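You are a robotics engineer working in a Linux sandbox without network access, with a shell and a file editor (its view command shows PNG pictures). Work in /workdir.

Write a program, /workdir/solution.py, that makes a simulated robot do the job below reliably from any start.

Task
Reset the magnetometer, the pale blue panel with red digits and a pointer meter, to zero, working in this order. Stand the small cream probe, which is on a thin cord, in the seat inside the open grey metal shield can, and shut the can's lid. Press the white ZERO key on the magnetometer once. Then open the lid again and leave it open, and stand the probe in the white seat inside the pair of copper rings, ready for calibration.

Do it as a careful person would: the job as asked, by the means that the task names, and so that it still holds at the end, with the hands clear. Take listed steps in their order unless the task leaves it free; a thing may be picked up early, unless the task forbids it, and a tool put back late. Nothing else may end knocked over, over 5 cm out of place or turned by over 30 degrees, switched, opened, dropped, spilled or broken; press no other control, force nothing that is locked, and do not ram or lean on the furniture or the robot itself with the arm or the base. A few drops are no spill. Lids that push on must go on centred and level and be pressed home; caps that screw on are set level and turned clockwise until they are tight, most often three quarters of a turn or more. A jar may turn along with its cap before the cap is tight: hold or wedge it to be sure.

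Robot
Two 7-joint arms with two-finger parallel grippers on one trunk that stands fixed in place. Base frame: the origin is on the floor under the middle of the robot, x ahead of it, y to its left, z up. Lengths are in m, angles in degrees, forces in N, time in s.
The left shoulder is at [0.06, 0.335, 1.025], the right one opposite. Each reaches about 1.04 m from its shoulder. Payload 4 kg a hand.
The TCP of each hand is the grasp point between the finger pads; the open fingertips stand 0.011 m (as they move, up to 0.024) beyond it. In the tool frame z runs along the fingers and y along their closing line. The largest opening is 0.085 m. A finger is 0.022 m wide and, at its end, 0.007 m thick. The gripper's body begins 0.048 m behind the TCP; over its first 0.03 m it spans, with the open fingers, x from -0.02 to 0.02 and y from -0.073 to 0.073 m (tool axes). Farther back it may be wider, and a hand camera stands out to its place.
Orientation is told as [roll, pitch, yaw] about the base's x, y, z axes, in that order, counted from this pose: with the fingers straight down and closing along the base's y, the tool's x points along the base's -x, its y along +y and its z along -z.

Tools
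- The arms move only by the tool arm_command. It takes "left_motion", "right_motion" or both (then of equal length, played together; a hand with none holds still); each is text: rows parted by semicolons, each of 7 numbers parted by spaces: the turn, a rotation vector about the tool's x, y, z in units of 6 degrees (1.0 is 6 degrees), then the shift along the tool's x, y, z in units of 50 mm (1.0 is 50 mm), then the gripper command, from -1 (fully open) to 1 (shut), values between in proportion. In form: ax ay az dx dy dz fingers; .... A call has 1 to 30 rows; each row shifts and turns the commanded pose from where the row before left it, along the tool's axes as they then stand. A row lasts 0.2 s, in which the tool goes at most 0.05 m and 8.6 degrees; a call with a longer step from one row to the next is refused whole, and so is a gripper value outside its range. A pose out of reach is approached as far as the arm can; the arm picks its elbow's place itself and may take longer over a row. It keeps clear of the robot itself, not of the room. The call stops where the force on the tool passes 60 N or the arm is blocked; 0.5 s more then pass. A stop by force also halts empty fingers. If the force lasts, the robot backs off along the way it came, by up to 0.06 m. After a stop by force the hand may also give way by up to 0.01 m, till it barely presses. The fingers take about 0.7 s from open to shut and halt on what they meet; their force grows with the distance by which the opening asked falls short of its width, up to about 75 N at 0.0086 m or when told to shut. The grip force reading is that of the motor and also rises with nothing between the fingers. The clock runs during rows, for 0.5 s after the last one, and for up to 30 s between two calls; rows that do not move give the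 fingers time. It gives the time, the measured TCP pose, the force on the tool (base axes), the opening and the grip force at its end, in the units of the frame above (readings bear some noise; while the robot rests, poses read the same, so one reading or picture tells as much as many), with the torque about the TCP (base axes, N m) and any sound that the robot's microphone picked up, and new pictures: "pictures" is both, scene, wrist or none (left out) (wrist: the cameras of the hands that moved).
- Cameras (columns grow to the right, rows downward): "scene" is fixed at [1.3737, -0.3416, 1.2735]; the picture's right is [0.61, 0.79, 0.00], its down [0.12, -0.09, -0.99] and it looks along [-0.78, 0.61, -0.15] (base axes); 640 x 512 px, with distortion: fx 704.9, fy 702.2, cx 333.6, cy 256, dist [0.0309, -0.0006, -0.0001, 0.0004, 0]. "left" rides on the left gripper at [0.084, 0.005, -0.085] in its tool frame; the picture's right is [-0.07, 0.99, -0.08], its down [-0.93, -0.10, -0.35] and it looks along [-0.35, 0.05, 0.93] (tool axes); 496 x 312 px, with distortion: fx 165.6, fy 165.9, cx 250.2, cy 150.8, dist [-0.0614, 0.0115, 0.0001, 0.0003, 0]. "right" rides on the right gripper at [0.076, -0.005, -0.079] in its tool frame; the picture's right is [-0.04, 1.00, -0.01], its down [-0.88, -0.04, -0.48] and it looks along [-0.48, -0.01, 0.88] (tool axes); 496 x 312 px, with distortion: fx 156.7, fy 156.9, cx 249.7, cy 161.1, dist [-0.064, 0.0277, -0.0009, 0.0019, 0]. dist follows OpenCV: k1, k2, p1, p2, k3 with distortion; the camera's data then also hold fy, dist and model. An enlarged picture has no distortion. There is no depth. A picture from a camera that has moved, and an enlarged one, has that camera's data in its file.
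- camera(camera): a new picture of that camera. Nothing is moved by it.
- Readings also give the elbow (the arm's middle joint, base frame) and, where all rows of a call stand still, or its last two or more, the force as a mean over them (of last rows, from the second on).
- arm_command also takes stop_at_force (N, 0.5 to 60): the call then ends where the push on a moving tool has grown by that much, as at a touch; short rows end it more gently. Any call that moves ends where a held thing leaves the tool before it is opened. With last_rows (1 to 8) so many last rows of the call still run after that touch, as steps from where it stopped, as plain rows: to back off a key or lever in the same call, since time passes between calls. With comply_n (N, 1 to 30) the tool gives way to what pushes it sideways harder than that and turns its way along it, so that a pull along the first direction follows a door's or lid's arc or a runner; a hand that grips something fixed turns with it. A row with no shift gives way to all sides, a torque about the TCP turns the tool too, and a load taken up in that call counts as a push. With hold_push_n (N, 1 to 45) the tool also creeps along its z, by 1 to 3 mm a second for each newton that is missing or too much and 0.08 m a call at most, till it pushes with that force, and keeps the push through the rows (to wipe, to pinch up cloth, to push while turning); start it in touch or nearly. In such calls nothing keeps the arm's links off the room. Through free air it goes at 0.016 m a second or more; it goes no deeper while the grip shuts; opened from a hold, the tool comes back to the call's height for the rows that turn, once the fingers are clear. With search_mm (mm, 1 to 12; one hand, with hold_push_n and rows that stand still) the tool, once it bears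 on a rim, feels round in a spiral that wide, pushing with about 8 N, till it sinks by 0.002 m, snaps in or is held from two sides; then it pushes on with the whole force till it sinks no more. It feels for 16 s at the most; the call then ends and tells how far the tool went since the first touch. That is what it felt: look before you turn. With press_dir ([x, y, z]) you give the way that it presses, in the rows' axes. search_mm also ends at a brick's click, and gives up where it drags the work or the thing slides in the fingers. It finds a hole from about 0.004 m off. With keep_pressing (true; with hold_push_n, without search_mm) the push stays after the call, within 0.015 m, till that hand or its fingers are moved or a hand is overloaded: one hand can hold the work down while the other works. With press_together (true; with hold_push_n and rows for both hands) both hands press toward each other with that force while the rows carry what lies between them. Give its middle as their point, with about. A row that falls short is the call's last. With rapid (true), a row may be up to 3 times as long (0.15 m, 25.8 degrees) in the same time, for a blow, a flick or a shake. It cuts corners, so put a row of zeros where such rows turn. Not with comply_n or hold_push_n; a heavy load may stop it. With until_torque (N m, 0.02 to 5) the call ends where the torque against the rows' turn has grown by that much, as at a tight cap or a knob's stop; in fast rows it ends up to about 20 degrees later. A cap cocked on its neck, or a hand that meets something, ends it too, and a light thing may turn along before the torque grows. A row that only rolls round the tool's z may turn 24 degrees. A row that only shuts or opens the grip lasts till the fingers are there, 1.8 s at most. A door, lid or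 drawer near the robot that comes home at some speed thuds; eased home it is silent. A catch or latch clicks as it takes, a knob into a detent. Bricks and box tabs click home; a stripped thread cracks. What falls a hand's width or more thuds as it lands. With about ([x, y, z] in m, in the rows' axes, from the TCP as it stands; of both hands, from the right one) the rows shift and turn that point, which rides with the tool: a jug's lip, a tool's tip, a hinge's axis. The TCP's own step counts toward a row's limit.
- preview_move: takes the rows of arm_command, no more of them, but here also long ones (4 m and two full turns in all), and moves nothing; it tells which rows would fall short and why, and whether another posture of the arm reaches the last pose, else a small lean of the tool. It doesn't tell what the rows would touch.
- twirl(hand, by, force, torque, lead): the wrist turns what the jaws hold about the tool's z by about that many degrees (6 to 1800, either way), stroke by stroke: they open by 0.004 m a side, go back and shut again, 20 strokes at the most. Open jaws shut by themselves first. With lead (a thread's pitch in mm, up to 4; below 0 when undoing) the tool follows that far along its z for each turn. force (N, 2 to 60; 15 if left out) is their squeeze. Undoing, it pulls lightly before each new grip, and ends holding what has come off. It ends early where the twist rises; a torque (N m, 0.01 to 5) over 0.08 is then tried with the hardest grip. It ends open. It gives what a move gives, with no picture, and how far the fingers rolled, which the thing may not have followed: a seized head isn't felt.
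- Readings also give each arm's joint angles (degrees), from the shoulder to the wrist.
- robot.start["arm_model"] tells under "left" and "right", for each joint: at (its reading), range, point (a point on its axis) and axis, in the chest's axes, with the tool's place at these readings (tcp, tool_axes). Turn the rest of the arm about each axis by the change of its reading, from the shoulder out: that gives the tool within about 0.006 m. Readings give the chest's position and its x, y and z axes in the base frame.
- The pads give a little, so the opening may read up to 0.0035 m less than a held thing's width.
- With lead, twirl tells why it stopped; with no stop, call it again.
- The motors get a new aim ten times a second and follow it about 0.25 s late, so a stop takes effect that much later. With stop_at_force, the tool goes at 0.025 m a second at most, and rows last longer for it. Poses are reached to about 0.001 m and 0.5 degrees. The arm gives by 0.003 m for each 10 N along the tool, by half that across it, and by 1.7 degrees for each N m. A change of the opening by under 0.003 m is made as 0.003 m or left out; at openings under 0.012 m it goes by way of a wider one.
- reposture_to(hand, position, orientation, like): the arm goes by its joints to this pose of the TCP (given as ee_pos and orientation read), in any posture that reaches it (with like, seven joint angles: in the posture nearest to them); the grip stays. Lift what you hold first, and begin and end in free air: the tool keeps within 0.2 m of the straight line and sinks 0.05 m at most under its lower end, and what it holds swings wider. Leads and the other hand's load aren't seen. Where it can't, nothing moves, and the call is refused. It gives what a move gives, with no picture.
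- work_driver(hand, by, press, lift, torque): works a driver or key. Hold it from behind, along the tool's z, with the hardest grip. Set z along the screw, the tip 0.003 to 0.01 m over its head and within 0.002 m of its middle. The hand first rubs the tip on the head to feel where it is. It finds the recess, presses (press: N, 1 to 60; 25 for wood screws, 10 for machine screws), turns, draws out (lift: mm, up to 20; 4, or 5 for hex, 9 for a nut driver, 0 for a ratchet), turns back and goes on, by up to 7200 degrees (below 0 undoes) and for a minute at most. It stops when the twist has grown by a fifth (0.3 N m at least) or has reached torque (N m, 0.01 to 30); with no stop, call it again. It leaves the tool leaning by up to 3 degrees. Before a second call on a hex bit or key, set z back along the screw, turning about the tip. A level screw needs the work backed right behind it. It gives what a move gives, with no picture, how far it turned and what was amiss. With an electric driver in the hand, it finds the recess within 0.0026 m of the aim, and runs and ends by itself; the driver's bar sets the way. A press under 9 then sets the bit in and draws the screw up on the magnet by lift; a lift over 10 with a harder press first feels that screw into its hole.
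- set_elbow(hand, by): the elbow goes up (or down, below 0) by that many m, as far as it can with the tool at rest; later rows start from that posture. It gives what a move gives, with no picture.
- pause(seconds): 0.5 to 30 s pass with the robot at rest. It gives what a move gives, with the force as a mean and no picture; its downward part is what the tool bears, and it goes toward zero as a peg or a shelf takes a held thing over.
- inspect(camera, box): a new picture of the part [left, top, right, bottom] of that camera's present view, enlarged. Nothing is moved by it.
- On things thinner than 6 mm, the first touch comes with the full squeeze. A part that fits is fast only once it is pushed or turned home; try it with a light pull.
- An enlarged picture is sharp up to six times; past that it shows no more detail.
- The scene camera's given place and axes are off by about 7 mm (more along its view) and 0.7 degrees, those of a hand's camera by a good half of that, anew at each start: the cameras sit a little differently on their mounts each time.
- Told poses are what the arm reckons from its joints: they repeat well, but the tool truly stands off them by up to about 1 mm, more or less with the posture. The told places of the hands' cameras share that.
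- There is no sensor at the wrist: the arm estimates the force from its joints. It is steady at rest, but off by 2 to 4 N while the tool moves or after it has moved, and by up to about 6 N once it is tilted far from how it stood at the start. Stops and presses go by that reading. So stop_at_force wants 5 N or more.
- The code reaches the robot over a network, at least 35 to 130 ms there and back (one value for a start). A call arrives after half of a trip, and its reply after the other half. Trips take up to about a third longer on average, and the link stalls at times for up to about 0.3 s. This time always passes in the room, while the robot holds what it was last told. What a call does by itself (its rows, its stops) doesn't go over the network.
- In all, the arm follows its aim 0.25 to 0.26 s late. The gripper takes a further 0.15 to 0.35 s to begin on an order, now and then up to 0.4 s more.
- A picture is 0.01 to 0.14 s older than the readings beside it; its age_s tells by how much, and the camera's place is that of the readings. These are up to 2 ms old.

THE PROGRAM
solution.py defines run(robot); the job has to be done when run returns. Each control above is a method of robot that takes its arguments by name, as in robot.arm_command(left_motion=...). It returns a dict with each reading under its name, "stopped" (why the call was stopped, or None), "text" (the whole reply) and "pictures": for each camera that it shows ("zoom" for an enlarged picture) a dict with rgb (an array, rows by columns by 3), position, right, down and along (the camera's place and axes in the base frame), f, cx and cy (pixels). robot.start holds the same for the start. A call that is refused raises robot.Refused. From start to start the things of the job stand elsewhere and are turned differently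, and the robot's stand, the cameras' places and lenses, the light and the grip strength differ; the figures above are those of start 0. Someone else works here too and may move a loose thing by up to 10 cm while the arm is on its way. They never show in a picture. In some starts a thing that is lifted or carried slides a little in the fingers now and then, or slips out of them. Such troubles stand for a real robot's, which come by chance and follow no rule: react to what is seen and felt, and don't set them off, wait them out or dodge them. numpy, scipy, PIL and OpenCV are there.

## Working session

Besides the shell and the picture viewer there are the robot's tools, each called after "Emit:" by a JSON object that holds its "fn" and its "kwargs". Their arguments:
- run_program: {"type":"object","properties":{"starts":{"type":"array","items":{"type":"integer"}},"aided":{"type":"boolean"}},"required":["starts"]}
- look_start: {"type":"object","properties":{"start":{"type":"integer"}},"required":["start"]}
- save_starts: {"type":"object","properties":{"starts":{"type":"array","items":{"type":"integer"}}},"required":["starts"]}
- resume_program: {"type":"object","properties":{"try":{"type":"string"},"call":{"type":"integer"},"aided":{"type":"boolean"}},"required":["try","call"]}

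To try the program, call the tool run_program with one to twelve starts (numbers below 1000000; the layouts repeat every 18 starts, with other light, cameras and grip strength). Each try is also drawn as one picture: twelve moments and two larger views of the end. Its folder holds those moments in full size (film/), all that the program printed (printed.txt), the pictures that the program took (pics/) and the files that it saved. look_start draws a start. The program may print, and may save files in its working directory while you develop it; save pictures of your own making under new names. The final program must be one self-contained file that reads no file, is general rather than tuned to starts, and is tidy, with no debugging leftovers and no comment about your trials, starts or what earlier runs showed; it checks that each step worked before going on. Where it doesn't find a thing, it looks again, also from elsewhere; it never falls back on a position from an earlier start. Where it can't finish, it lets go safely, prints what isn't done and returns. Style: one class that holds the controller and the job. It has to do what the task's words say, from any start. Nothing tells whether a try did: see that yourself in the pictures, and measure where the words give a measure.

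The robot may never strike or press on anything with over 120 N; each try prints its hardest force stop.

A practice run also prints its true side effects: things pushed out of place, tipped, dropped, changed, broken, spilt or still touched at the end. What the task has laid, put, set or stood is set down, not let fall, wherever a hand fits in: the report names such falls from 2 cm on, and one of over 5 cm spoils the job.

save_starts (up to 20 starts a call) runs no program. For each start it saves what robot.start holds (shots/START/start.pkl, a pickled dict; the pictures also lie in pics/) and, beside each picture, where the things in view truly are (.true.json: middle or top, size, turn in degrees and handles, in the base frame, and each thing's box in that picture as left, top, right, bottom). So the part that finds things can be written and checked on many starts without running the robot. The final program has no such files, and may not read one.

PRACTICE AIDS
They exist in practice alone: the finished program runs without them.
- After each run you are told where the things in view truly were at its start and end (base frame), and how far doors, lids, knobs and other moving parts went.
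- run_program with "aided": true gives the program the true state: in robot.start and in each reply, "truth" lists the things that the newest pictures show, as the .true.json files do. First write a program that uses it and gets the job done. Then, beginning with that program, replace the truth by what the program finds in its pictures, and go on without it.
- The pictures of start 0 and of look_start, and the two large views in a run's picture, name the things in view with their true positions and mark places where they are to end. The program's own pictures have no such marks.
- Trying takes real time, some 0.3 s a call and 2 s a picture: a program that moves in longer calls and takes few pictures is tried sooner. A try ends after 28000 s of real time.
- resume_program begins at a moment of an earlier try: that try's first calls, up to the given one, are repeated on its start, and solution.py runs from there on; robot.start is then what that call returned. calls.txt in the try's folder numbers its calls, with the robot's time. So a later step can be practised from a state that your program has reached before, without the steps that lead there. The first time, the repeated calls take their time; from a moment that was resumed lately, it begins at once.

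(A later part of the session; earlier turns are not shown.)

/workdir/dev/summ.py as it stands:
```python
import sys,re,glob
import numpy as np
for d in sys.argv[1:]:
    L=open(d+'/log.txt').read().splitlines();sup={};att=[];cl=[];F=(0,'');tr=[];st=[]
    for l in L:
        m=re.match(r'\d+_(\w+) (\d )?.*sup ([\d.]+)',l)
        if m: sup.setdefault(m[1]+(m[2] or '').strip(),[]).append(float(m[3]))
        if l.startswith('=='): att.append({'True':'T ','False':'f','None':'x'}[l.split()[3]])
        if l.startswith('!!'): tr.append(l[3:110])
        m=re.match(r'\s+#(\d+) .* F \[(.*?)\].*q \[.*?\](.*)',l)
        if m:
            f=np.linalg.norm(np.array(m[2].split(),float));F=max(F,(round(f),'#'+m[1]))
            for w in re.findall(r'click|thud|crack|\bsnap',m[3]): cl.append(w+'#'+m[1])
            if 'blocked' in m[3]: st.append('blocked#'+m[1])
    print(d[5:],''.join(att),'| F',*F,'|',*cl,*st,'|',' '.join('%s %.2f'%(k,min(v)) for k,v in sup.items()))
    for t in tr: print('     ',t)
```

```bash
cd /workdir && ls runs | tail -20 && python3 dev/summ.py runs/025_* && cat src/f_job.py
```

```text
019_start40
019_start43
019_start48
019_start52
020_start48
021_start40
022_start48
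023_start40
024_start39
024_start54
024_start56
024_start59
024_start64
024_start71
025_start27
025_start36
025_start40
025_start48
025_start52
025_start71
025_start27 T T T fxxxxxx | F 7 #45 | | pads1 0.95 COIL2 0.76 CAN2 0.73 LID 0.68 CAN1 0.75 WINDOW2 0.88 loc2 0.40 loc1 0.92 PROBE2 0.43 PROBE1 0.56
      Trouble: the probe is not where it was expected
      Trouble: no hand can take the probe as it lies
      Trouble: no hand can take the probe as it lies
      Trouble: no hand can take the probe as it lies
      Trouble: no hand can take the probe as it lies
      gave up
025_start36 T T T T xT T xT T T x | F 3 #56 | | pads1 0.95 COIL2 0.74 CAN2 0.70 LID 0.75 CAN1 0.69 WINDOW2 0.68 loc2 0.85 loc1 0.96 PROBE2 0.75 COIL1 0.84
      Trouble: the probe slipped
      Trouble: the probe slipped
025_start40 T T T xT T T T xfxT T x | F 6 #382 | | pads1 0.95 COIL2 0.79 CAN2 0.69 LID 0.72 CAN1 0.67 WINDOW2 0.72 loc2 0.27 loc1 0.80 PROBE2 0.55 PROBE1 0.49 COIL1 0.79
      Trouble: the probe is not where it was expected
      Trouble: the probe does not go into the seat
      Trouble: the probe is not where it was expected
025_start48 T T T T T xxT T T T x | F 7 #188 | | pads1 0.96 COIL2 0.71 CAN2 0.69 LID 0.72 CAN1 0.86 WINDOW2 0.70 loc2 0.51 loc1 0.91 PROBE2 0.54 COIL1 0.84 PROBE1 1.00
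      Trouble: no hand can take the probe as it lies
      Trouble: the probe does not go into the seat
025_start52 T T T T T xxxfT xT T T x | F 9 #495 | | pads1 0.95 COIL2 0.76 CAN2 0.70 LID 0.69 CAN1 0.66 WINDOW2 0.90 loc2 0.26 loc1 0.76 PROBE2 0.72 COIL1 0.76
      Trouble: the probe does not go into the seat
      Trouble: the probe does not go into the seat
      Trouble: the probe does not go into the seat
      Trouble: the arm fell short of a pose
025_start71 T T T T xT T T xxT T x | F 5 #59 | | pads1 0.97 COIL2 0.76 CAN2 0.71 LID 0.76 CAN1 0.73 WINDOW2 0.78 loc2 0.00 loc1 0.85 PROBE2 0.81 COIL1 0.74
      Trouble: the probe slipped
      Trouble: the probe slipped
      Trouble: the probe is not seen


# ---------------------------------------------------------------- the job

class MagnetometerReset:
    """Controls the robot through the job. A step that goes wrong raises RuntimeError and is tried again."""

    def __init__(self, robot):
        self.robot = robot
        self.reading = robot.start
        self.hand = None  # the hand at work; the other one rests
        self.aim = None  # the pose that its next rows start from
        self.opening = WIDE_OPEN
        self.load = None  # the probe's pose in the tool frame while it is held
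        self.secure = False  # whether the fingers still have it
        self.tried = Counter()
        self.clicks = 0
        self.retries = 0
        self.latched = False
        self.pressed = False
        self.poses = {}
        self.trace = None  # where the probe was last seen or felt
        self.lenses = {camera: make_view(picture, np.eye(4), None)
                       for camera, picture in robot.start["pictures"].items()}
        self.mounts = {hand: inverse(self.tool(hand)) @ self.lenses[hand].pose for hand in SHOULDERS}
        self.rest_poses = {hand: rest_pose(hand, self.lenses["scene"].pose) for hand in SHOULDERS}
        self.corrections = {}
        self.sightings = []
        self.grounds = {}
        self.overviews = [self.view(camera, picture, ()) for camera, picture in robot.start["pictures"].items()]

    def run(self):
        steps = [("finding the rings and the can", self.survey, 4),
                 ("finding the magnetometer", self.find_magnetometer, 3),
                 ("seeing that the lid is open", lambda: self.set_lid(LID_OPEN), 4),
                 ("standing the probe in the can", lambda: self.stand_probe("can", CAN), 10),
                 ("shutting the lid", lambda: self.set_lid(0), 5),
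                 ("pressing ZERO", self.zero, 3),
                 ("opening the lid again", lambda: self.set_lid(LID_OPEN), 5),
                 ("standing the probe between the rings", lambda: self.stand_probe("coil", COIL), 10),
                 ("seeing that the lid has stayed open", lambda: self.set_lid(LID_OPEN), 3)]
        for index, (_, step, attempts) in enumerate(steps):
            if not any(self.attempt(step, retries) for retries in range(attempts)):
                print("Not done:", "; ".join(name for name, _, _ in steps[index:]))
                break
        self.attempt(self.rest, 0)

    def attempt(self, step, retries):
        """Run a step, which tells whether it has seen its result; after trouble, let go."""
        self.retries = retries
        for action in (step, self.let_go):
            try:
                return action()
            except (RuntimeError, self.robot.Refused) as trouble:
                print("Trouble:", trouble)
        return False

    # ------------------------------------------------------------ moving

    def tool(self, hand=None):
        hand = hand or self.hand
        attitude = Rotation.from_euler("xyz", self.reading[f"{hand}_orientation"], degrees=True)
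        return frame(self.reading[f"{hand}_ee_pos"], attitude.as_matrix() @ FINGERS_DOWN)

    def width(self, hand=None):
        return self.reading[f"{hand or self.hand}_width"]

    def follow(self, poses, **options):
        """Lead the tool through the poses, a row each. Tells whether it was stopped on the way."""
        steps = [step_between(start, end) for start, end in zip([self.aim, *poses], poses)]
        rows = [" ".join(f"{value:.5f}" for value in (*np.degrees(step[3:]) / 6, *step[:3] / 0.05,
                                                      1 - 2 * self.opening / WIDE_OPEN)) for step in steps]
        for first in range(0, len(rows), 30):
            self.reading = self.robot.arm_command(**{f"{self.hand}_motion": ";".join(rows[first:first + 30])}, **options)
            self.clicks += self.reading["text"].partition("heard:")[2].partition("\n")[0].count("click")
            if self.reading["stopped"]:
                break
        self.aim = self.tool() if self.reading["stopped"] else poses[-1]
        if self.secure and ("left the tool" in (self.reading["stopped"] or "") or self.width() < 0.02):
            self.secure = False
            raise RuntimeError("the probe slipped")
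        return bool(self.reading["stopped"])

    def move(self, poses, **options):
        """Go through free air, and check that the tool has arrived."""
        stopped = self.follow(poses, **options)
        self.aim = self.tool()
        miss = step_between(self.aim, poses[-1])
        if stopped or np.linalg.norm(miss[:3]) > 0.01 or np.linalg.norm(miss[3:]) > 0.06:
            raise RuntimeError(self.reading["stopped"] or "the arm fell short of a pose")

    def push(self, goal, stride, force):
        """Go straight toward a pose until something resists. Tells whether it did."""
        return self.follow(line(self.aim, goal, stride), stop_at_force=force)

    def withdraw(self, goal):
        """Go straight out of a touch."""
        self.follow(line(self.aim, goal, 0.015))
        self.aim = self.tool()

    def grip(self, opening):
        self.opening = opening
        self.follow([self.aim] * 2)

    def relax(self):
        """Take the load off the arm by aiming it at where it is."""
        self.follow(line(self.aim, self.tool(), 0.005))

    def bench(self):
        return self.poses["can"] @ shift(0, 0, -CAN_OVER_BENCH)

    def bodies(self, without=()):
        known = [solids(BLOCKS[name], pose) for name, pose in self.poses.items() if name not in without]
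        return np.concatenate([np.zeros((0, 5, 3)), *known])

    def obstacles(self, without=()):
        """What the hands keep off: the things, the bench, and the room over it that has not been looked at."""
        unseen = [slab(2, 0.4, 0, 0.21)]
        if "magnetometer" in self.poses:
            middle = step_between(self.bench(), self.poses["magnetometer"])[0]
            unseen = [np.add(unseen[0], (middle + side * (2 + WORK_WIDTH), 0, 0)) for side in (-1, 1)]
        return np.concatenate([self.bodies(without), solids([slab(2, 0.4, -0.1, 0), *unseen], self.bench())])

    @staticmethod
    def effort(hand, poses, opening, bodies):
        """The cost of holding a hand at these poses; infinite where it is out of reach or would touch."""
        worst = max(strain(hand, pose) for pose in poses)
        free = worst < 1 and all(clearance(bodies, place(pose, hand_points(opening))) > 0.001 for pose in poses)
        return 3 * worst ** 10 if free else np.inf

    def travel(self, goal):
        """Go to a pose by the lowest way that is clear for the hand and its load."""
        self.make_room(goal)
        bodies, points = self.obstacles(), hand_points(max(self.opening, round(self.width(), 3)))
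        if self.load is not None:
            points = np.concatenate([points, place(self.load, PROBE.edges[:, 0])])
        ends = [self.aim, goal]
        rising, sinking = (min(clearance(bodies, place(end, points)), 0.002) - 0.003 for end in ends)
        needs = rising, 0.008 if self.load is None else 0.018, sinking
        for height in self.bench()[2, 3] + span(0, 0.39, 0.03):
            high = [shift(0, 0, max(height - end[2, 3], 0)) @ end for end in ends]
            legs = line(ends[0], high[0], 0.025), self.cross(*high), line(high[1], goal, 0.025)
            if all(clearance(bodies, place(pose, points)) > need for leg, need in zip(legs, needs) for pose in leg):
                return self.move(sum(legs, []))
        raise RuntimeError("there is no clear way for the hand")

    def cross(self, start, end):
        """A straight way on which the wrist rolls through the middle of its range, not past its stop."""
        middle = nudge(start, step_between(start, end) / 2)
        first, halfway, last = (wrist_state(self.hand, pose)[3] for pose in (start, middle, end))
        if abs(first - last) > 150:
            middle = middle @ turn("z", halfway - (first + last) / 2)
        return line(start, middle, 0.03) + line(middle, end, 0.03)

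    def straighten(self, hand, aside=0.0):
        """Bring an arm that is high above the bench into its resting posture."""
        pose = shift(0, aside, 0) @ self.rest_poses[hand]
        attitude = Rotation.from_matrix(pose[:3, :3] @ FINGERS_DOWN).as_euler("xyz", degrees=True)
        self.reading = self.robot.reposture_to(hand=hand, position=pose[:3, 3].tolist(),
                                               orientation=attitude.tolist(), like=REST_JOINTS)

    def make_room(self, goal):
        """Swing the resting arm outward before the working hand comes over to its side."""
        other, side = ("right", -1) if self.hand == "left" else ("left", 1)
        if side * goal[1, 3] > 0.1 and side * (self.tool(other)[1, 3] - SHOULDERS[other][1]) < 0.2:
            self.rest_poses[other] = rest_pose(other, self.lenses["scene"].pose, 45 * side)
            self.straighten(other)

    def rest(self):
        """Put the working hand away; an arm that cannot turn it on the way is untwisted once it is high enough."""
        if self.hand is None:
            return
        home = self.rest_poses[self.hand]
        try:
            self.travel(home)
        except RuntimeError:
            with suppress(RuntimeError):
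                self.travel(frame(home[:3, 3], self.aim[:3, :3]))
            if self.aim[2, 3] < self.bench()[2, 3] + 0.22:
                raise
        self.straighten(self.hand)
        self.hand = None

    def use(self, hand):
        """Set a hand to work, with its arm untwisted and its camera trued on its own finger pads."""
        joints = self.reading[f"{hand}_joint angles"]
        if hand != self.hand or abs(joints[2]) > 70 or abs(joints[4]) > 110 or joints[5] < 0:
            self.rest()
            self.hand, self.aim, self.opening = hand, self.tool(hand), WIDE_OPEN
        if hand not in self.corrections:
            self.true_up()

    def let_go(self):
        """Lower whatever may be in or hang from the fingers, where it was taken or on a free spot, and draw back."""
        if self.hand is None:
            return
        self.secure = False
        self.relax()
        if self.load is not None:
            taken, self.trace = self.trace, self.aim
            if np.linalg.norm((self.aim - taken)[:2, 3]) > 0.06:
                with suppress(RuntimeError):
                    self.withdraw(shift(0, 0, 0.02) @ self.aim)
                    self.travel(frame(self.free_spot()[:3, 3] + 0.15 * UP, self.aim[:3, :3]))
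            self.push(shift(0, 0, self.bench()[2, 3] + 0.035 - self.aim[2, 3]) @ self.aim, 0.004, 7)
            self.release()
        else:
            if self.opening < self.width() - 0.002:
                self.grip(min(self.width() + 0.016, WIDE_OPEN))
            self.withdraw(self.aim @ shift(0, 0, -STANDOFF))
        self.rest()

    # ------------------------------------------------------------ looking

    def view(self, camera, picture, without):
        hands = [solids(hand_blocks(self.width(hand)), self.tool(hand)) for hand in SHOULDERS]
        return make_view(picture, self.corrections.get(camera, np.eye(4)),
                         np.concatenate([self.bodies(without), *hands]))

    def glance(self, camera):
        return self.view(camera, self.robot.camera(camera=camera)["pictures"][camera], BLOCKS)

    def zoom(self, camera, point, radius, without=()):
        """An enlarged view round a point, or of the nearest part of the camera's field."""
        lens = self.lenses[camera]
        if camera in self.mounts:
            lens = lens._replace(pose=self.tool(camera) @ self.mounts[camera])
        size = np.array(lens.image.shape[1::-1])
        middle, half = np.clip(project(lens, point), 10, size - 10), max(radius * pixels_per_metre(lens, point), 20)
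        box = np.clip([middle - half, middle + half], 0, size).astype(int).ravel().tolist()
        return self.view(camera, self.robot.inspect(camera=camera, box=box)["pictures"]["zoom"], without)

    def true_up(self):
        """Correct the told place of the hand's camera so that it sees the finger pads where they are."""
        self.grounds[self.hand] = bench_colour(self.sweep([0])[0], self.bench())
        view = self.zoom(self.hand, self.tool()[:3, 3], 0.04)._replace(blockers=self.bodies())
        fit = fit_near([view], pads_shape(self.width()), self.tool(), 0.01, UNTURNED)
        if fit.support < WELL_SEEN:
            raise RuntimeError(f"the {self.hand} camera does not see its fingers")
        self.corrections[self.hand] = inverse(view.pose) @ self.tool() @ inverse(fit.pose) @ view.pose

    def look_at(self, point, side, lean, distance):
        """Hold the camera over a point, leaning sideways and toward the robot by about these angles."""
        bodies, options = self.obstacles(), []
        for farther, aside, forth, tilt in itertools.product((0, 0.04, 0.08, 0.16), (0, -15, 15, -35, 35),
< truncated lines 293-366 >
..._lid(views, self.poses["can"])[0].pose
        self.align_scene("can", CAN, 0.04)
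        self.grounds["scene"] = bench_colour(self.lenses["scene"], self.bench())
        self.trace = self.poses["can"]
        return True

    def find_magnetometer(self):
        self.poses.pop("magnetometer", None)
        views = [self.view("scene", self.robot.start["pictures"]["scene"], ()),
                 *self.sweep([0.15, 0, -0.15], 0.15, 0.14, 45)]
        self.poses["magnetometer"] = spot_magnetometer(views, self.poses["can"])
        self.locate("magnetometer", WINDOW, DISPLAY, 0.12, 0.4, 0.04, lean=50)
        return True

    # ------------------------------------------------------------ the probe

    def find_probe(self):
        """Search the bench for the probe, wherever and however it stands or lies."""
        self.attend(self.trace)
        along = np.clip(step_between(self.bench(), self.trace)[0], -0.15, 0.15)
        zone = self.bench() @ shift(*step_between(self.bench(), self.poses["magnetometer"])[:2], 0)
        cameras = [self.hand] * 3 + ["scene"]
        views = [*self.sweep([along - 0.15, along, along + 0.15]), self.glance("scene")]
        tints = [cream(view, self.grounds[camera]) for view, camera in zip(views, cameras)]
        for spot in spot_probes(views, tints, zone, [self.poses["can"], self.poses["coil"]], self.trace):
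            close = [*self.examine(spot, 0.085, 22, 0.28, ()), self.zoom("scene", spot, 0.1)]
            tints = [cream(view, self.grounds[camera]) for view, camera in zip(close, cameras[1:])]
            for shape in (STANDING_PROBE, PROBE):
                fit = fit_near(close[:2], shape, fit_probe(close, tints, self.bench(), spot, shape), 0.008, UNTURNED)
                if is_probe(close, tints, self.bodies(), fit):
                    self.note_probe(face_cord(close, fit.pose))
                    return self.align_scene("probe", shape, 0.01)
        raise RuntimeError("the probe is not seen")

    def note_probe(self, probe):
        """Keep the probe's pose; if it stands a little above the bench, it does so in its holder."""
        self.poses["probe"] = self.trace = probe
        if probe[2, 2] > 0.97 and 0.004 < probe[2, 3] - self.bench()[2, 3] < 0.016:
            floor = (*probe[:2, 3], self.bench()[2, 3] + HOLDER_OVER_BENCH)
            self.poses.setdefault("holder", frame(floor, self.bench()[:3, :3]))

    def measure_probe(self, guess, doubt):
        """The probe's pose close to a guess, or None; something may hide it from the scene camera."""
        middle = place(guess, (0, 0, PROBE_LENGTH / 2))
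        views = [self.zoom(self.hand, middle, 0.06, ["probe"]), self.zoom("scene", middle, 0.08, ["probe"])]
        leans = [(0, 0.05 * angle, 0, angle, 0, 0) for angle in (-0.12, -0.06, 0.06, 0.12)]
        for used, support in ((views, 0.62), (views[:1], 0.8)):
            fit = fit_near(used, PROBE, guess, 0.012, doubt, leans)
            if fit.support > support:
                return fit.pose
        return None

    def confirm_probe(self, guess):
        self.poses.pop("probe", None)
        self.trace = guess
        probe = self.measure_probe(guess, LOOSE)
        if probe is None:
            raise RuntimeError("the probe is not where it was expected")
        self.poses["probe"] = probe

    def free_spot(self):
        """The place on the bench near the can that is farthest from all things."""
        spots = [self.bench() @ shift(x, y, 0) for x in span(-0.2, 0.2, 0.02) for y in span(-0.07, 0.07, 0.02)]
        return max(spots, key=lambda spot: clearance(self.bodies(["probe"]), spot[None, :3, 3]))

    def plan_transfer(self, goals, stops):
        """The hand, grip and target of the first move on the cheapest way to a goal, by way of the stops."""
        stations, bodies = [self.poses["probe"], *goals, *stops], self.obstacles(["probe"])
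        ways, reluctance = list(itertools.product(SHOULDERS, GRIPS)), {hand: self.reluctance(hand) for hand in SHOULDERS}

        def cost(station, hand, grip):
            tool = station @ grip.quarter @ grip.tool
            poses = [tool, tool @ shift(0, 0, -STANDOFF), *(shift(0, 0, rise) @ tool for rise in (0.04, 0.08, 0.12))]
            return (self.effort(hand, poses, AROUND_PROBE, bodies) + grip.cost + reluctance[hand]
                    + 0.3 * self.tried[hand, id(grip)] ** 2)

        costs = np.array([[cost(station, *way) for way in ways] for station in stations])
        links = costs[:, None] + costs[None] + 3
        target = csgraph.dijkstra(links.min(axis=2), indices=range(1, len(goals) + 1), min_only=True,
                                  return_predecessors=True)[1][0]
        return (*ways[links[0, target].argmin()], stations[target]) if target > 0 else None

    def pick(self, grip):
        self.grip(AROUND_PROBE)
        self.travel(self.poses["probe"] @ grip.quarter @ grip.tool @ shift(0, 0, -STANDOFF))
        self.confirm_probe(self.poses["probe"])
        tool = self.poses.pop("probe") @ grip.quarter @ grip.tool
        near = tool @ shift(0, 0, 0.01 - STANDOFF)
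        self.move(line(self.aim, near, 0.005) + line(near, tool, 0.005), stop_at_force=15)
        self.grip(0)
        if abs(self.width() - PROBE_WIDTH) > 0.006:
            raise RuntimeError("the fingers missed the probe")
        self.load, self.secure = inverse(grip.tool), True
        self.withdraw(shift(0, 0, STANDOFF) @ self.aim)

    def release(self):
        self.load, self.secure = None, False
        self.grip(AROUND_PROBE)
        self.withdraw(self.aim @ shift(0, 0, -STANDOFF))

    def check_load(self):
        """See how the probe sits in the fingers now, since it may have slid."""
        probe = self.measure_probe(self.tool() @ self.load, BETWEEN_PADS)
        if probe is not None:
            self.load = inverse(self.tool()) @ probe

    def holding(self, target, height):
        """The tool's pose that holds the probe this high over a target."""
        return shift(0, 0, height) @ target @ inverse(self.load)

    def lay_down(self, target):
        self.travel(self.holding(target, PROBE_LENGTH))
        self.check_load()
        self.push(self.holding(target, -0.008), 0.004, 7)
        self.release()

    def insert(self, seat):
        """Lower the held probe to the floor of a seat, feeling round if it lands on the rim."""
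        self.travel(self.holding(seat, SEAT_DEPTH + 0.015))
        for x, y in FEELERS:
            self.check_load()
            target = seat @ shift(x, y, 0)
            self.move(line(self.aim, self.holding(target, SEAT_DEPTH + 0.011), 0.01, 3))
            if not self.push(self.holding(target, SEAT_DEPTH - 0.01), 0.003, 7):
                self.push(self.holding(target, -0.012), 0.004, 7)
            if (self.tool() @ self.load)[2, 3] < seat[2, 3] + 0.011:
                return self.release()
            self.withdraw(self.holding(target, SEAT_DEPTH + 0.018))
        raise RuntimeError("the probe does not go into the seat")

    def seated(self, name):
        """Whether the probe was last seen standing in a seat; in the can, with its cord toward the lid's gap."""
        if "probe" not in self.poses:
            return False
        probe = inverse(self.poses[name]) @ self.poses["probe"]
        return np.abs(probe[:3, 3]).max() < 0.009 and probe[2, 2] > 0.97 and (name != "can" or probe[0, 0] > 0.7)

    def stand_probe(self, name, shape):
        """Make one move toward the seat of the can or the coil, and tell whether the probe stands there."""
        if self.load is not None:
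            self.let_go()
        if "probe" not in self.poses:
            self.find_probe()
        if self.seated(name):
            return True
        turns = [self.poses[name] @ turn("z", quarter) for quarter in (0, 90, 180, 270)]
        goals, stops = (turns[:1], turns[1:]) if name == "can" else (turns, [])
        plan = self.plan_transfer(goals, []) or self.plan_transfer(goals, stops + lying_poses(self.free_spot()))
        if plan is None:
            del self.poses["probe"]
            raise RuntimeError("no hand can take the probe as it lies")
        hand, grip, target = plan
        self.use(hand)
        into_seat = any(target is pose for pose in turns)
        if into_seat:
            quarter = inverse(self.poses[name]) @ target
            self.locate(name, shape, (0, 0, 0.02), 0.07, 0.24, 0.02)
            self.align_scene(name, shape, 0.012)
            target = self.poses[name] @ quarter
        self.tried[hand, id(grip)] += 1
        self.pick(grip)
        (self.insert if into_seat else self.lay_down)(target @ grip.quarter)
        self.tried[hand, id(grip)] -= 1
        self.confirm_probe(target)
        return self.seated(name)

    # ------------------------------------------------------------ the lid

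    def measure_lid(self):
        middle = place(self.poses["lid"], (0, -0.05, 0.025))
        fit, angle = fit_lid(self.examine(middle, 0.11, 25, 0.27, ["lid"]), self.poses["can"])
        if fit.support < WELL_SEEN:
            raise RuntimeError("the lid is not seen")
        self.poses["lid"] = fit.pose
        return angle

    def swing(self, hinge, tilts, start, end, pace, **options):
        """Lead the tab along its arc from where the pads have rolled to, by pace degrees a row."""
        along, *outward = (inverse(hinge) @ self.tool() @ PINCH)[:3, 3]
        stopped = self.follow([tab_grip(hinge, angle, tilts, along, np.hypot(*outward))
                               for angle in np.linspace(start, end, int(abs(end - start) / pace) + 2)[1:]], **options)
        if self.width() < ON_TAB + 0.001:
            raise RuntimeError("the lid's tab slipped out of the fingers")
        return not stopped

    def set_lid(self, goal):
        """Tell whether the lid is seen shut (goal 0) or open; if not, take it there by its tab."""
        self.attend(self.poses["can"])
        angle = self.measure_lid()
        if angle > goal - 14 if goal else angle < (3 if self.latched else 1):
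            return True
        hinge, bodies = self.poses["can"] @ HINGE, self.obstacles(["lid"])

        def cost(hand, *tilts):
            poses = [tab_grip(hinge, at, tilts, 0, radius) for at in (0, 50, 115) for radius in (TAB_RADIUS, 0.16)]
            return (self.effort(hand, poses, AROUND_TAB, bodies) + self.reluctance(hand)
                    + (abs(tilts[0] - 55) + abs(tilts[1] - 35)) / 60)

        hand, *tilts = cheapest(cost, SHOULDERS, (45, 50, 55), (35, 42, 48, 54, 60))
        measured_by = self.hand
        self.use(hand)
        if hand != measured_by:
            angle = self.measure_lid()
        hinge = self.poses["lid"] @ turn("x", angle)
        self.grip(AROUND_TAB)
        self.travel(tab_grip(hinge, angle, tilts, 0, TAB_RADIUS + 0.03))
        self.move(line(self.aim, tab_grip(hinge, angle, tilts), 0.005), stop_at_force=12)
        if angle < 8 < goal:
            self.grip(0)
            self.swing(hinge, tilts, angle, 12, 1.5, stop_at_force=55)
            angle = 12
        self.grip(ON_TAB)
        clicks, stages = self.clicks, np.linspace(angle, goal or min(angle, 8), int(abs(goal - angle) / 14) + 2)
        for start, end in zip(stages, stages[1:]):
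            if not self.swing(hinge, tilts, start, end, 4):
                raise RuntimeError("something stops the lid")
        if not goal:
            self.swing(hinge, tilts, stages[-1], -2.5, 0.7, stop_at_force=20)
            if self.clicks == clicks:
                self.grip(0)
                self.push(shift(0, 0, -0.018) @ self.aim, 0.0015, 35)
            self.latched = self.clicks > clicks
        self.poses["lid"] = hinge @ turn("x", -goal)
        self.relax()
        self.grip(AROUND_TAB)
        self.withdraw(tab_grip(hinge, goal, tilts, 0, TAB_RADIUS + 0.03))
        return False

    # ------------------------------------------------------------ the ZERO key

    def read_display(self):
        """The glow of the red digits over the display, from 0 to 1."""
        panel = self.poses["magnetometer"]
        view = self.zoom(self.hand, place(panel, DISPLAY), 0.07)
        spots = place(panel, DISPLAY + grid(span(-0.08, 0.08, 0.0005), [0], span(-0.014, 0.014, 0.0005)))
        glow = sample(blur(view.image[..., 0] - view.image[..., 2], 1.5), project(view, spots))
        if glow.max() < 40:
            raise RuntimeError("the display is not seen")
        return np.maximum(glow, 0) / glow.max()

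    def face_display(self):
        self.look_at(place(self.poses["magnetometer"], DISPLAY), 0, 50, 0.27)

    def press_key(self):
        bodies = self.obstacles()

        def poses(heading, tilt):
            key = self.poses["magnetometer"]
            ready = key_touch(key @ shift(0, -0.01, 0), heading, tilt)
            return ready @ shift(0, 0, -STANDOFF), ready, key_touch(key, heading, tilt)

        def cost(hand, heading, tilt):
            return (self.effort(hand, poses(heading, tilt), 0, bodies) + self.reluctance(hand)
                    + abs(heading) / 100 + abs(tilt - 48) / 50)

        choices = range(-40, 41, 10), range(44, 61, 2)
        self.use(cheapest(cost, SHOULDERS, *choices)[0])
        view = self.locate("magnetometer", KEYS, (0.03, 0, 0), 0.075, 0.25, 0.025, lean=48)[0]
        key, bodies = self.poses["magnetometer"], self.obstacles()
        white, blue = sample(blur(view.image, 8), project(view, place(key, [(0, 0, 0), BLUE_KEY])))
        if white[0] < 1.3 * blue[0]:
            raise RuntimeError("the key beside the blue one is not white")
        _, heading, tilt = cheapest(cost, [self.hand], *choices)
        away, ready, _ = poses(heading, tilt)
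        self.face_display()
        before = self.read_display()
        self.grip(0)
        self.travel(away)
        self.move(line(self.aim, ready, 0.01))
        clicks, depth = self.clicks, 0.007 * (1 + self.retries)
        deepest, *back = (key_touch(key @ shift(0, depth - out, 0), heading, tilt) for out in (0, 0.007, 0.014))
        self.follow(line(self.aim, deepest, 0.0025) + back, stop_at_force=15 * (1 + self.retries), last_rows=len(back))
        self.aim, self.pressed = self.tool(), True
        self.withdraw(ready)
        self.withdraw(away)
        if self.clicks == clicks:
            self.face_display()
            self.pressed = self.read_display().sum() > 1.3 * before.sum()

    def zero(self):
        """Press the key, unless it has taken already, and wait till the display has come to rest."""
        if not self.pressed:
            self.press_key()
        if not self.pressed:
            return False
        self.face_display()
        shown = [self.read_display()]
        for _ in range(12):
            self.robot.pause(seconds=3)
            shown.append(self.read_display())
            if len(shown) > 2 and np.ptp(shown[-3:], axis=0).max() < 0.3:
                return True
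        return False


def run(robot):
    MagnetometerReset(robot).run()
```

```bash
cd /workdir && cat src/e_arm.py && cat src/a_geom.py && cat dev/build.sh dev/endure.py dev/drop.py dev/after.sh
```

```text
# ---------------------------------------------------------------- arms and hands

SHOULDERS = {"left": np.array([0.06, 0.335, 1.025]), "right": np.array([0.06, -0.335, 1.025])}
UPPER_ARM, FOREARM, HAND_LENGTH = 0.421, 0.314, 0.309
FINGERS_DOWN = np.diag([-1.0, 1.0, -1.0])
REST_JOINTS = [0, -15, 0, 102, 0, 58, 0]
WIDE_OPEN, AROUND_PROBE, AROUND_TAB, ON_TAB = 0.085, 0.044, 0.078, 0.057
STANDOFF = 0.04
LID_OPEN, TAB_RADIUS = 108, 0.1225
PINCH = shift(-0.003, 0, fingertip(0.06) - 0.005)
FEELERS = 0.0022 * np.array([(0, 0), (0, 0), (0, 1), (0, -1), (1, 0), (-1, 0), (0, 2), (0, -2),
                             (1, 1), (-1, 1), (1, -1), (-1, -1), (0, 3), (0, -3)])


def pointing(tilt):
    """The tool closing along x, tilted from straight down toward y, with its camera on top."""
    return turn("x", tilt) @ turn("z", -90) @ frame((0, 0, 0), FINGERS_DOWN)


def rest_pose(hand, camera, swing=0):
    """Where a hand waits: high over the bench, and higher still if it would be in that camera's way."""
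    axis = place(camera, np.outer(span(0, 1, 0.02), (0, 0, 1)))
    poses = [shift(*SHOULDERS[hand]) @ turn("z", swing - 90) @ shift(0, ahead, up) @ pointing(tilt)
             for ahead, up, tilt in ((0.38, 0.17, 35), (0.43, 0.36, 55))]
    return max(poses, key=lambda pose: min(clearance(solids(hand_blocks(WIDE_OPEN), pose), axis), 0.07))


def hand_blocks(width, margin=0.0):
    """The gripper in the tool frame; margin is added round all but the fingers."""
    half, tip = width / 2, fingertip(width)
    finger = np.array([((-0.011, half, tip - 0.04), (0.011, half + 0.007, tip)),
                       ((-0.011, half, tip - 0.04), (0.011, half + 0.014, tip - 0.01)),
                       ((-0.02, half, tip - 0.065), (0.02, 0.043 + 0.35 * width, tip - 0.042)),
                       ((-0.02, 0, tip - 0.085), (0.02, 0.055 + 0.17 * width, tip - 0.065))])
    bulk = np.array([slab(0.02, 0.061 + 0.12 * width, -0.1, tip - 0.085), slab(0.044, 0.02, -0.36, -0.085),
                     slab(0.02, 0.044, -0.36, -0.085), ((0.04, -0.022, -0.16), (0.098, 0.022, -0.078)),
                     ((-0.057, -0.018, -0.12), (-0.03, 0.018, -0.08))])
    return np.concatenate([finger, np.sort(finger * (1, -1, 1), axis=1), bulk + [[-margin], [margin]]])


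@functools.cache
def hand_points(width):
    return np.concatenate([outline(block, 0.01, 0)[:, 0] for block in hand_blocks(width, 0.007)])


def wrist_state(hand, pose):
    """With the elbow up: the wrist's place from the shoulder, and its swivel, bend and roll in degrees."""
    reach = place(pose, (0, 0, -HAND_LENGTH)) - SHOULDERS[hand]
    distance, side = np.linalg.norm(reach), unit(np.cross(UP, reach))
    dip = np.arccos(np.clip((distance ** 2 + FOREARM ** 2 - UPPER_ARM ** 2) / (2 * distance * FOREARM), -1, 1))
    forearm = Rotation.from_rotvec(side * dip).apply(reach / distance)
    x, y, z = forearm @ pose[:3, :3]
    swivel = np.arctan2(pose[:3, 2] @ side, pose[:3, 2] @ np.cross(side, forearm))
    return reach, *np.degrees([swivel, np.arccos(np.clip(z, -1, 1)), np.arctan2(y, x)])


def strain(hand, pose):
    """How near the arm comes to one of its limits at a pose; from 1 on it is out of reach."""
    reach, swivel, bend, roll = wrist_state(hand, pose)
    return max(abs(np.linalg.norm(reach) - 0.5) / 0.225, 0.12 / np.hypot(*reach[:2]),
               abs(swivel) / 110, abs(bend - 62) / 52, abs(roll) / 165)


def probe_grips():
    """Ways to hold the probe, each with a cost. The firmest pass just under the cord; others stop short of it."""
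    ways = [(CORD_HEIGHT - 0.017 / np.sin(np.radians(tilt)), tilt) for tilt in (30, 38, 45, 52, 65, 80)]
    ways += [(CORD_HEIGHT, tilt) for tilt in (5, 25, 45, 60, 75)]
    ways += [(0.042, tilt) for tilt in (90, 115, 140)] + [(0.018, tilt) for tilt in (115, 140, 165)]
    for (height, tilt), quarter, roll in itertools.product(ways, (0, 90, 180, 270), (0, 180)):
        short = height == CORD_HEIGHT and quarter % 180 == 0
        depth = -0.004 if short else 0.002
        tool = shift(0, 0, height) @ pointing(tilt) @ shift(0, 0, depth - fingertip(PROBE_WIDTH)) @ turn("z", roll)
        yield Grip(turn("z", quarter), tool, abs(tilt - 55) / 60 + roll / 180 + 10 * abs(height - 0.05) + 0.35 * short)


def tab_grip(hinge, angle, tilts, along=0.0, radius=TAB_RADIUS):
    """The tool's pose when it pinches the lid's tab edge to edge; the tab pivots between the pads."""
    bearing = np.radians(angle + 22)
    return (hinge @ shift(along, -radius * np.cos(bearing), radius * np.sin(bearing))
            @ pointing(np.interp(angle, (0, LID_OPEN), tilts)) @ inverse(PINCH))


def key_touch(key, heading, tilt):
    """The tool's pose when the leading corner of its shut fingers meets the middle of the key."""
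    aim = turn("z", heading) @ pointing(tilt)
    inward = aim[1, :3]
    corner = np.array([0.007, np.clip(0.05 * inward[1], -0.006, 0.006), fingertip(0) - 0.004])
    return key @ aim @ shift(*-corner - 0.004 * inward * (1, 0, 1))


def lying_poses(spot):
    """The probe lying on a spot, at any heading, with its cord to either side or up."""
    return [spot @ turn("z", heading) @ shift(0, PROBE_LENGTH / 2, PROBE_WIDTH / 2) @ turn("x", 90) @ turn("z", roll)
            for heading in range(0, 360, 45) for roll in (0, 90, 180)]


def cheapest(cost, *choices):
    best = min(itertools.product(*choices), key=lambda choice: cost(*choice))
    if cost(*best) == np.inf:
        raise RuntimeError("no hand can get there")
    return best


GRIPS = list(probe_grips())
"""Zero a magnetometer: probe into the shield can, lid shut, ZERO key, lid open, probe into the rings.

Poses are 4 x 4 matrices in the base frame. Each thing has a frame of its own, with x along the
bench, y toward the panels and z up, and is found by fitting its shape to the pictures.
"""
import functools
import itertools
from collections import Counter, namedtuple
from contextlib import suppress

import cv2
import numpy as np
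from scipy import ndimage, optimize
from scipy.sparse import csgraph
from scipy.spatial.transform import Rotation

View = namedtuple("View", "image pose focal centre dist blockers")
Shape = namedtuple("Shape", "blocks edges bevel contrast")
Fit = namedtuple("Fit", "pose support")
Grip = namedtuple("Grip", "quarter tool cost")

UP = np.array([0.0, 0.0, 1.0])
NO_SHIFT = np.zeros((1, 3))


# ---------------------------------------------------------------- poses

def frame(position, rotation):
    pose = np.eye(4)
    pose[:3, :3], pose[:3, 3] = rotation, position
    return pose


def shift(x, y, z):
    return frame((x, y, z), np.eye(3))


def turn(axis, degrees):
    return frame((0, 0, 0), Rotation.from_euler(axis, degrees, degrees=True).as_matrix())


def inverse(pose):
    return frame(-pose[:3, 3] @ pose[:3, :3], pose[:3, :3].T)


def place(pose, points):
    return np.asarray(points, float) @ pose[:3, :3].T + pose[:3, 3]


def nudge(pose, step):
    """Shift along and turn about the pose's own axes (m, rad)."""
    return pose @ frame(step[:3], Rotation.from_rotvec(step[3:]).as_matrix())


def step_between(start, end):
    change = inverse(start) @ end
    return np.r_[change[:3, 3], Rotation.from_matrix(change[:3, :3]).as_rotvec()]


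def line(start, end, stride, sweep=8.0):
    """Evenly spaced poses after start, up to end, at most stride (m) and sweep (degrees) apart."""
    step = step_between(start, end)
    count = int(max(np.linalg.norm(step[:3]) / stride, np.degrees(np.linalg.norm(step[3:])) / sweep)) + 1
    return [nudge(start, step * (index + 1) / count) for index in range(count)]


def unit(vectors):
    return vectors / (np.linalg.norm(vectors, axis=-1, keepdims=True) + 1e-12)


def span(low, high, spacing):
    return np.linspace(low, high, int(round((high - low) / spacing)) + 1)


def grid(*axes):
    return np.stack(np.meshgrid(*axes, indexing="ij"), axis=-1).astype(float)


def cube(half, spacing):
    return grid(*[span(-half, half, spacing)] * 3).reshape(-1, 3)


# ---------------------------------------------------------------- shapes

def slab(half_x, half_y, bottom, top):
    return (-half_x, -half_y, bottom), (half_x, half_y, top)


def walls(outer, inner, bottom, top):
    return [((-outer, -outer, bottom), (-inner, outer, top)), ((-outer, -outer, bottom), (outer, -inner, top)),
            ((-outer, inner, bottom), (outer, outer, top)), ((inner, -outer, bottom), (outer, outer, top))]


def outline(block, spacing, inset=0.004):
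    """Points along a block's edges, each with the outward normals of the two faces that meet there."""
    corners, rows = np.array(block), []
    for along, first, second in ((0, 1, 2), (1, 2, 0), (2, 0, 1)):
        low, high = corners[0, along] + inset, corners[1, along] - inset
        for at, i, j in itertools.product(span(low, high, spacing) if high >= low else (), (0, 1), (0, 1)):
            row = np.zeros((3, 3))
            row[0, [along, first, second]] = at, corners[i, first], corners[j, second]
            row[1, first], row[2, second] = 2 * i - 1, 2 * j - 1
            rows.append(row)
    return np.array(rows)


def mouth(half, height, spacing):
    """The same for the inner edge of a square opening that faces up."""
    edges = outline(slab(half, half, height, height), spacing)
    edges = edges[edges[:, 1:, 2].sum(axis=1) > 0]
    edges[:, 1:, :2] *= -1
    return edges


def fingertip(width):
    """How far the fingertips stand beyond the TCP at an opening."""
    return np.sqrt(0.0572 ** 2 - (width / 2 - 0.006) ** 2) - 0.0334


def solids(blocks, pose):
    """Blocks at a pose, as rows of: three axes, the middle and the half sizes."""
    blocks = np.array(blocks)
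    rows = np.empty((len(blocks), 5, 3))
    rows[:, :3] = pose[:3, :3].T
    rows[:, 3] = place(pose, blocks.mean(axis=1))
    rows[:, 4] = np.abs(blocks[:, 1] - blocks[:, 0]) / 2
    return rows


def within(bodies, points):
    """Each point in each body's own axes."""
    axes = bodies[:, :3]
    return (points @ axes.reshape(-1, 3).T).reshape(len(points), -1, 3) - np.einsum("bij,bj->bi", axes, bodies[:, 3])


def clearance(bodies, points):
    """Least distance from the points to the bodies, below zero inside one."""
    beyond = np.abs(within(bodies, points)) - bodies[:, 4]
    return (np.linalg.norm(np.maximum(beyond, 0), axis=2) + np.minimum(beyond.max(axis=2), 0)).min()


def in_sight(bodies, eye, points):
    """Which points have no body between them and the eye."""
    start = within(bodies, points)
    way = within(bodies, eye[None]) - start + 1e-12
    half = bodies[:, 4] - 0.0012
    first, second = (-half - start) / way, (half - start) / way
    enter, leave = np.minimum(first, second).max(axis=2), np.maximum(first, second).min(axis=2)
    return ~((enter < leave) & (leave > 0) & (leave < 1)).any(axis=1)

#!/bin/bash
# build.sh [dev files...]
cd /workdir; python3 - "$@" <<'P'
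import glob,sys
s='\n\n\n'.join(open(f).read().strip('\n') for f in sorted(glob.glob('src/*.py')))+'\n'
open('dev/clean.py','w').write(s)
open('solution.py','w').write(s+''.join(open(f'dev/{f}.py').read() for f in sys.argv[1:]))
P
python3 -c "import solution" ; rm -rf __pycache__; wc -l dev/clean.py


class Endure(Dev):
    """Practice only: carries the probe back and forth."""
    def run(s):
        steps=[(s.survey,4),(s.find_magnetometer,3),(lambda:s.set_lid(LID_OPEN),4)]+3*[(lambda:s.stand_probe('can',CAN),6),(lambda:s.stand_probe('coil',COIL),6)]
        for step,n in steps:
            if not any(s.attempt(step,r) for r in range(n)): print('gave up');break
        s.attempt(s.rest,0)
def run(robot):
    _T.clear();_N[0]=0
    _J[0]=Endure(_R(robot));_J[0].run()


class Dropper(Dev):
    """Practice only: opens the fingers part way through a carry."""
    drops=0;armed=False
    def stand_probe(s,name,shape):
        s.goal=name;return super().stand_probe(name,shape)
    def insert(s,seat):
        s.armed=s.drops<(1 if s.goal=='can' else 2);return super().insert(seat)
    def move(s,poses,**k):
        if s.armed and s.load is not None:
            s.armed=False;s.drops+=1
            rng=np.random.default_rng(int(s.reading['clock']*1000));n=int(len(poses)*rng.uniform(.15,.95))+1
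            s.follow(poses[:n]);s.load=None;s.trace=s.tool();s.grip(.036);s.grip(0);log('DROPPED at',_p(s.tool()))
            raise RuntimeError('(forced drop)')
        return super().move(poses,**k)
def run(robot):
    _T.clear();_N[0]=0
    _J[0]=Dropper(_R(robot));_J[0].run()
#!/bin/bash
# after.sh run pattern nlines
grep -A400 -m1 -B2 "$2" runs/$1/log.txt | grep -v "w85.. q.*\]   [0-9.]*$" | grep -v "^== \|_CAN\|_COIL\|_pads\|loc 1" | sed -E 's/sup 0\./sup /; s/ +/ /g; s/\[ /[/g; s/([0-9])\.[0-9]*([] ,])/\1\2/g; s/moved \[[^]]*\]//; s/array//; s/true centre/T/' | cut -c1-150 | head -$3
```

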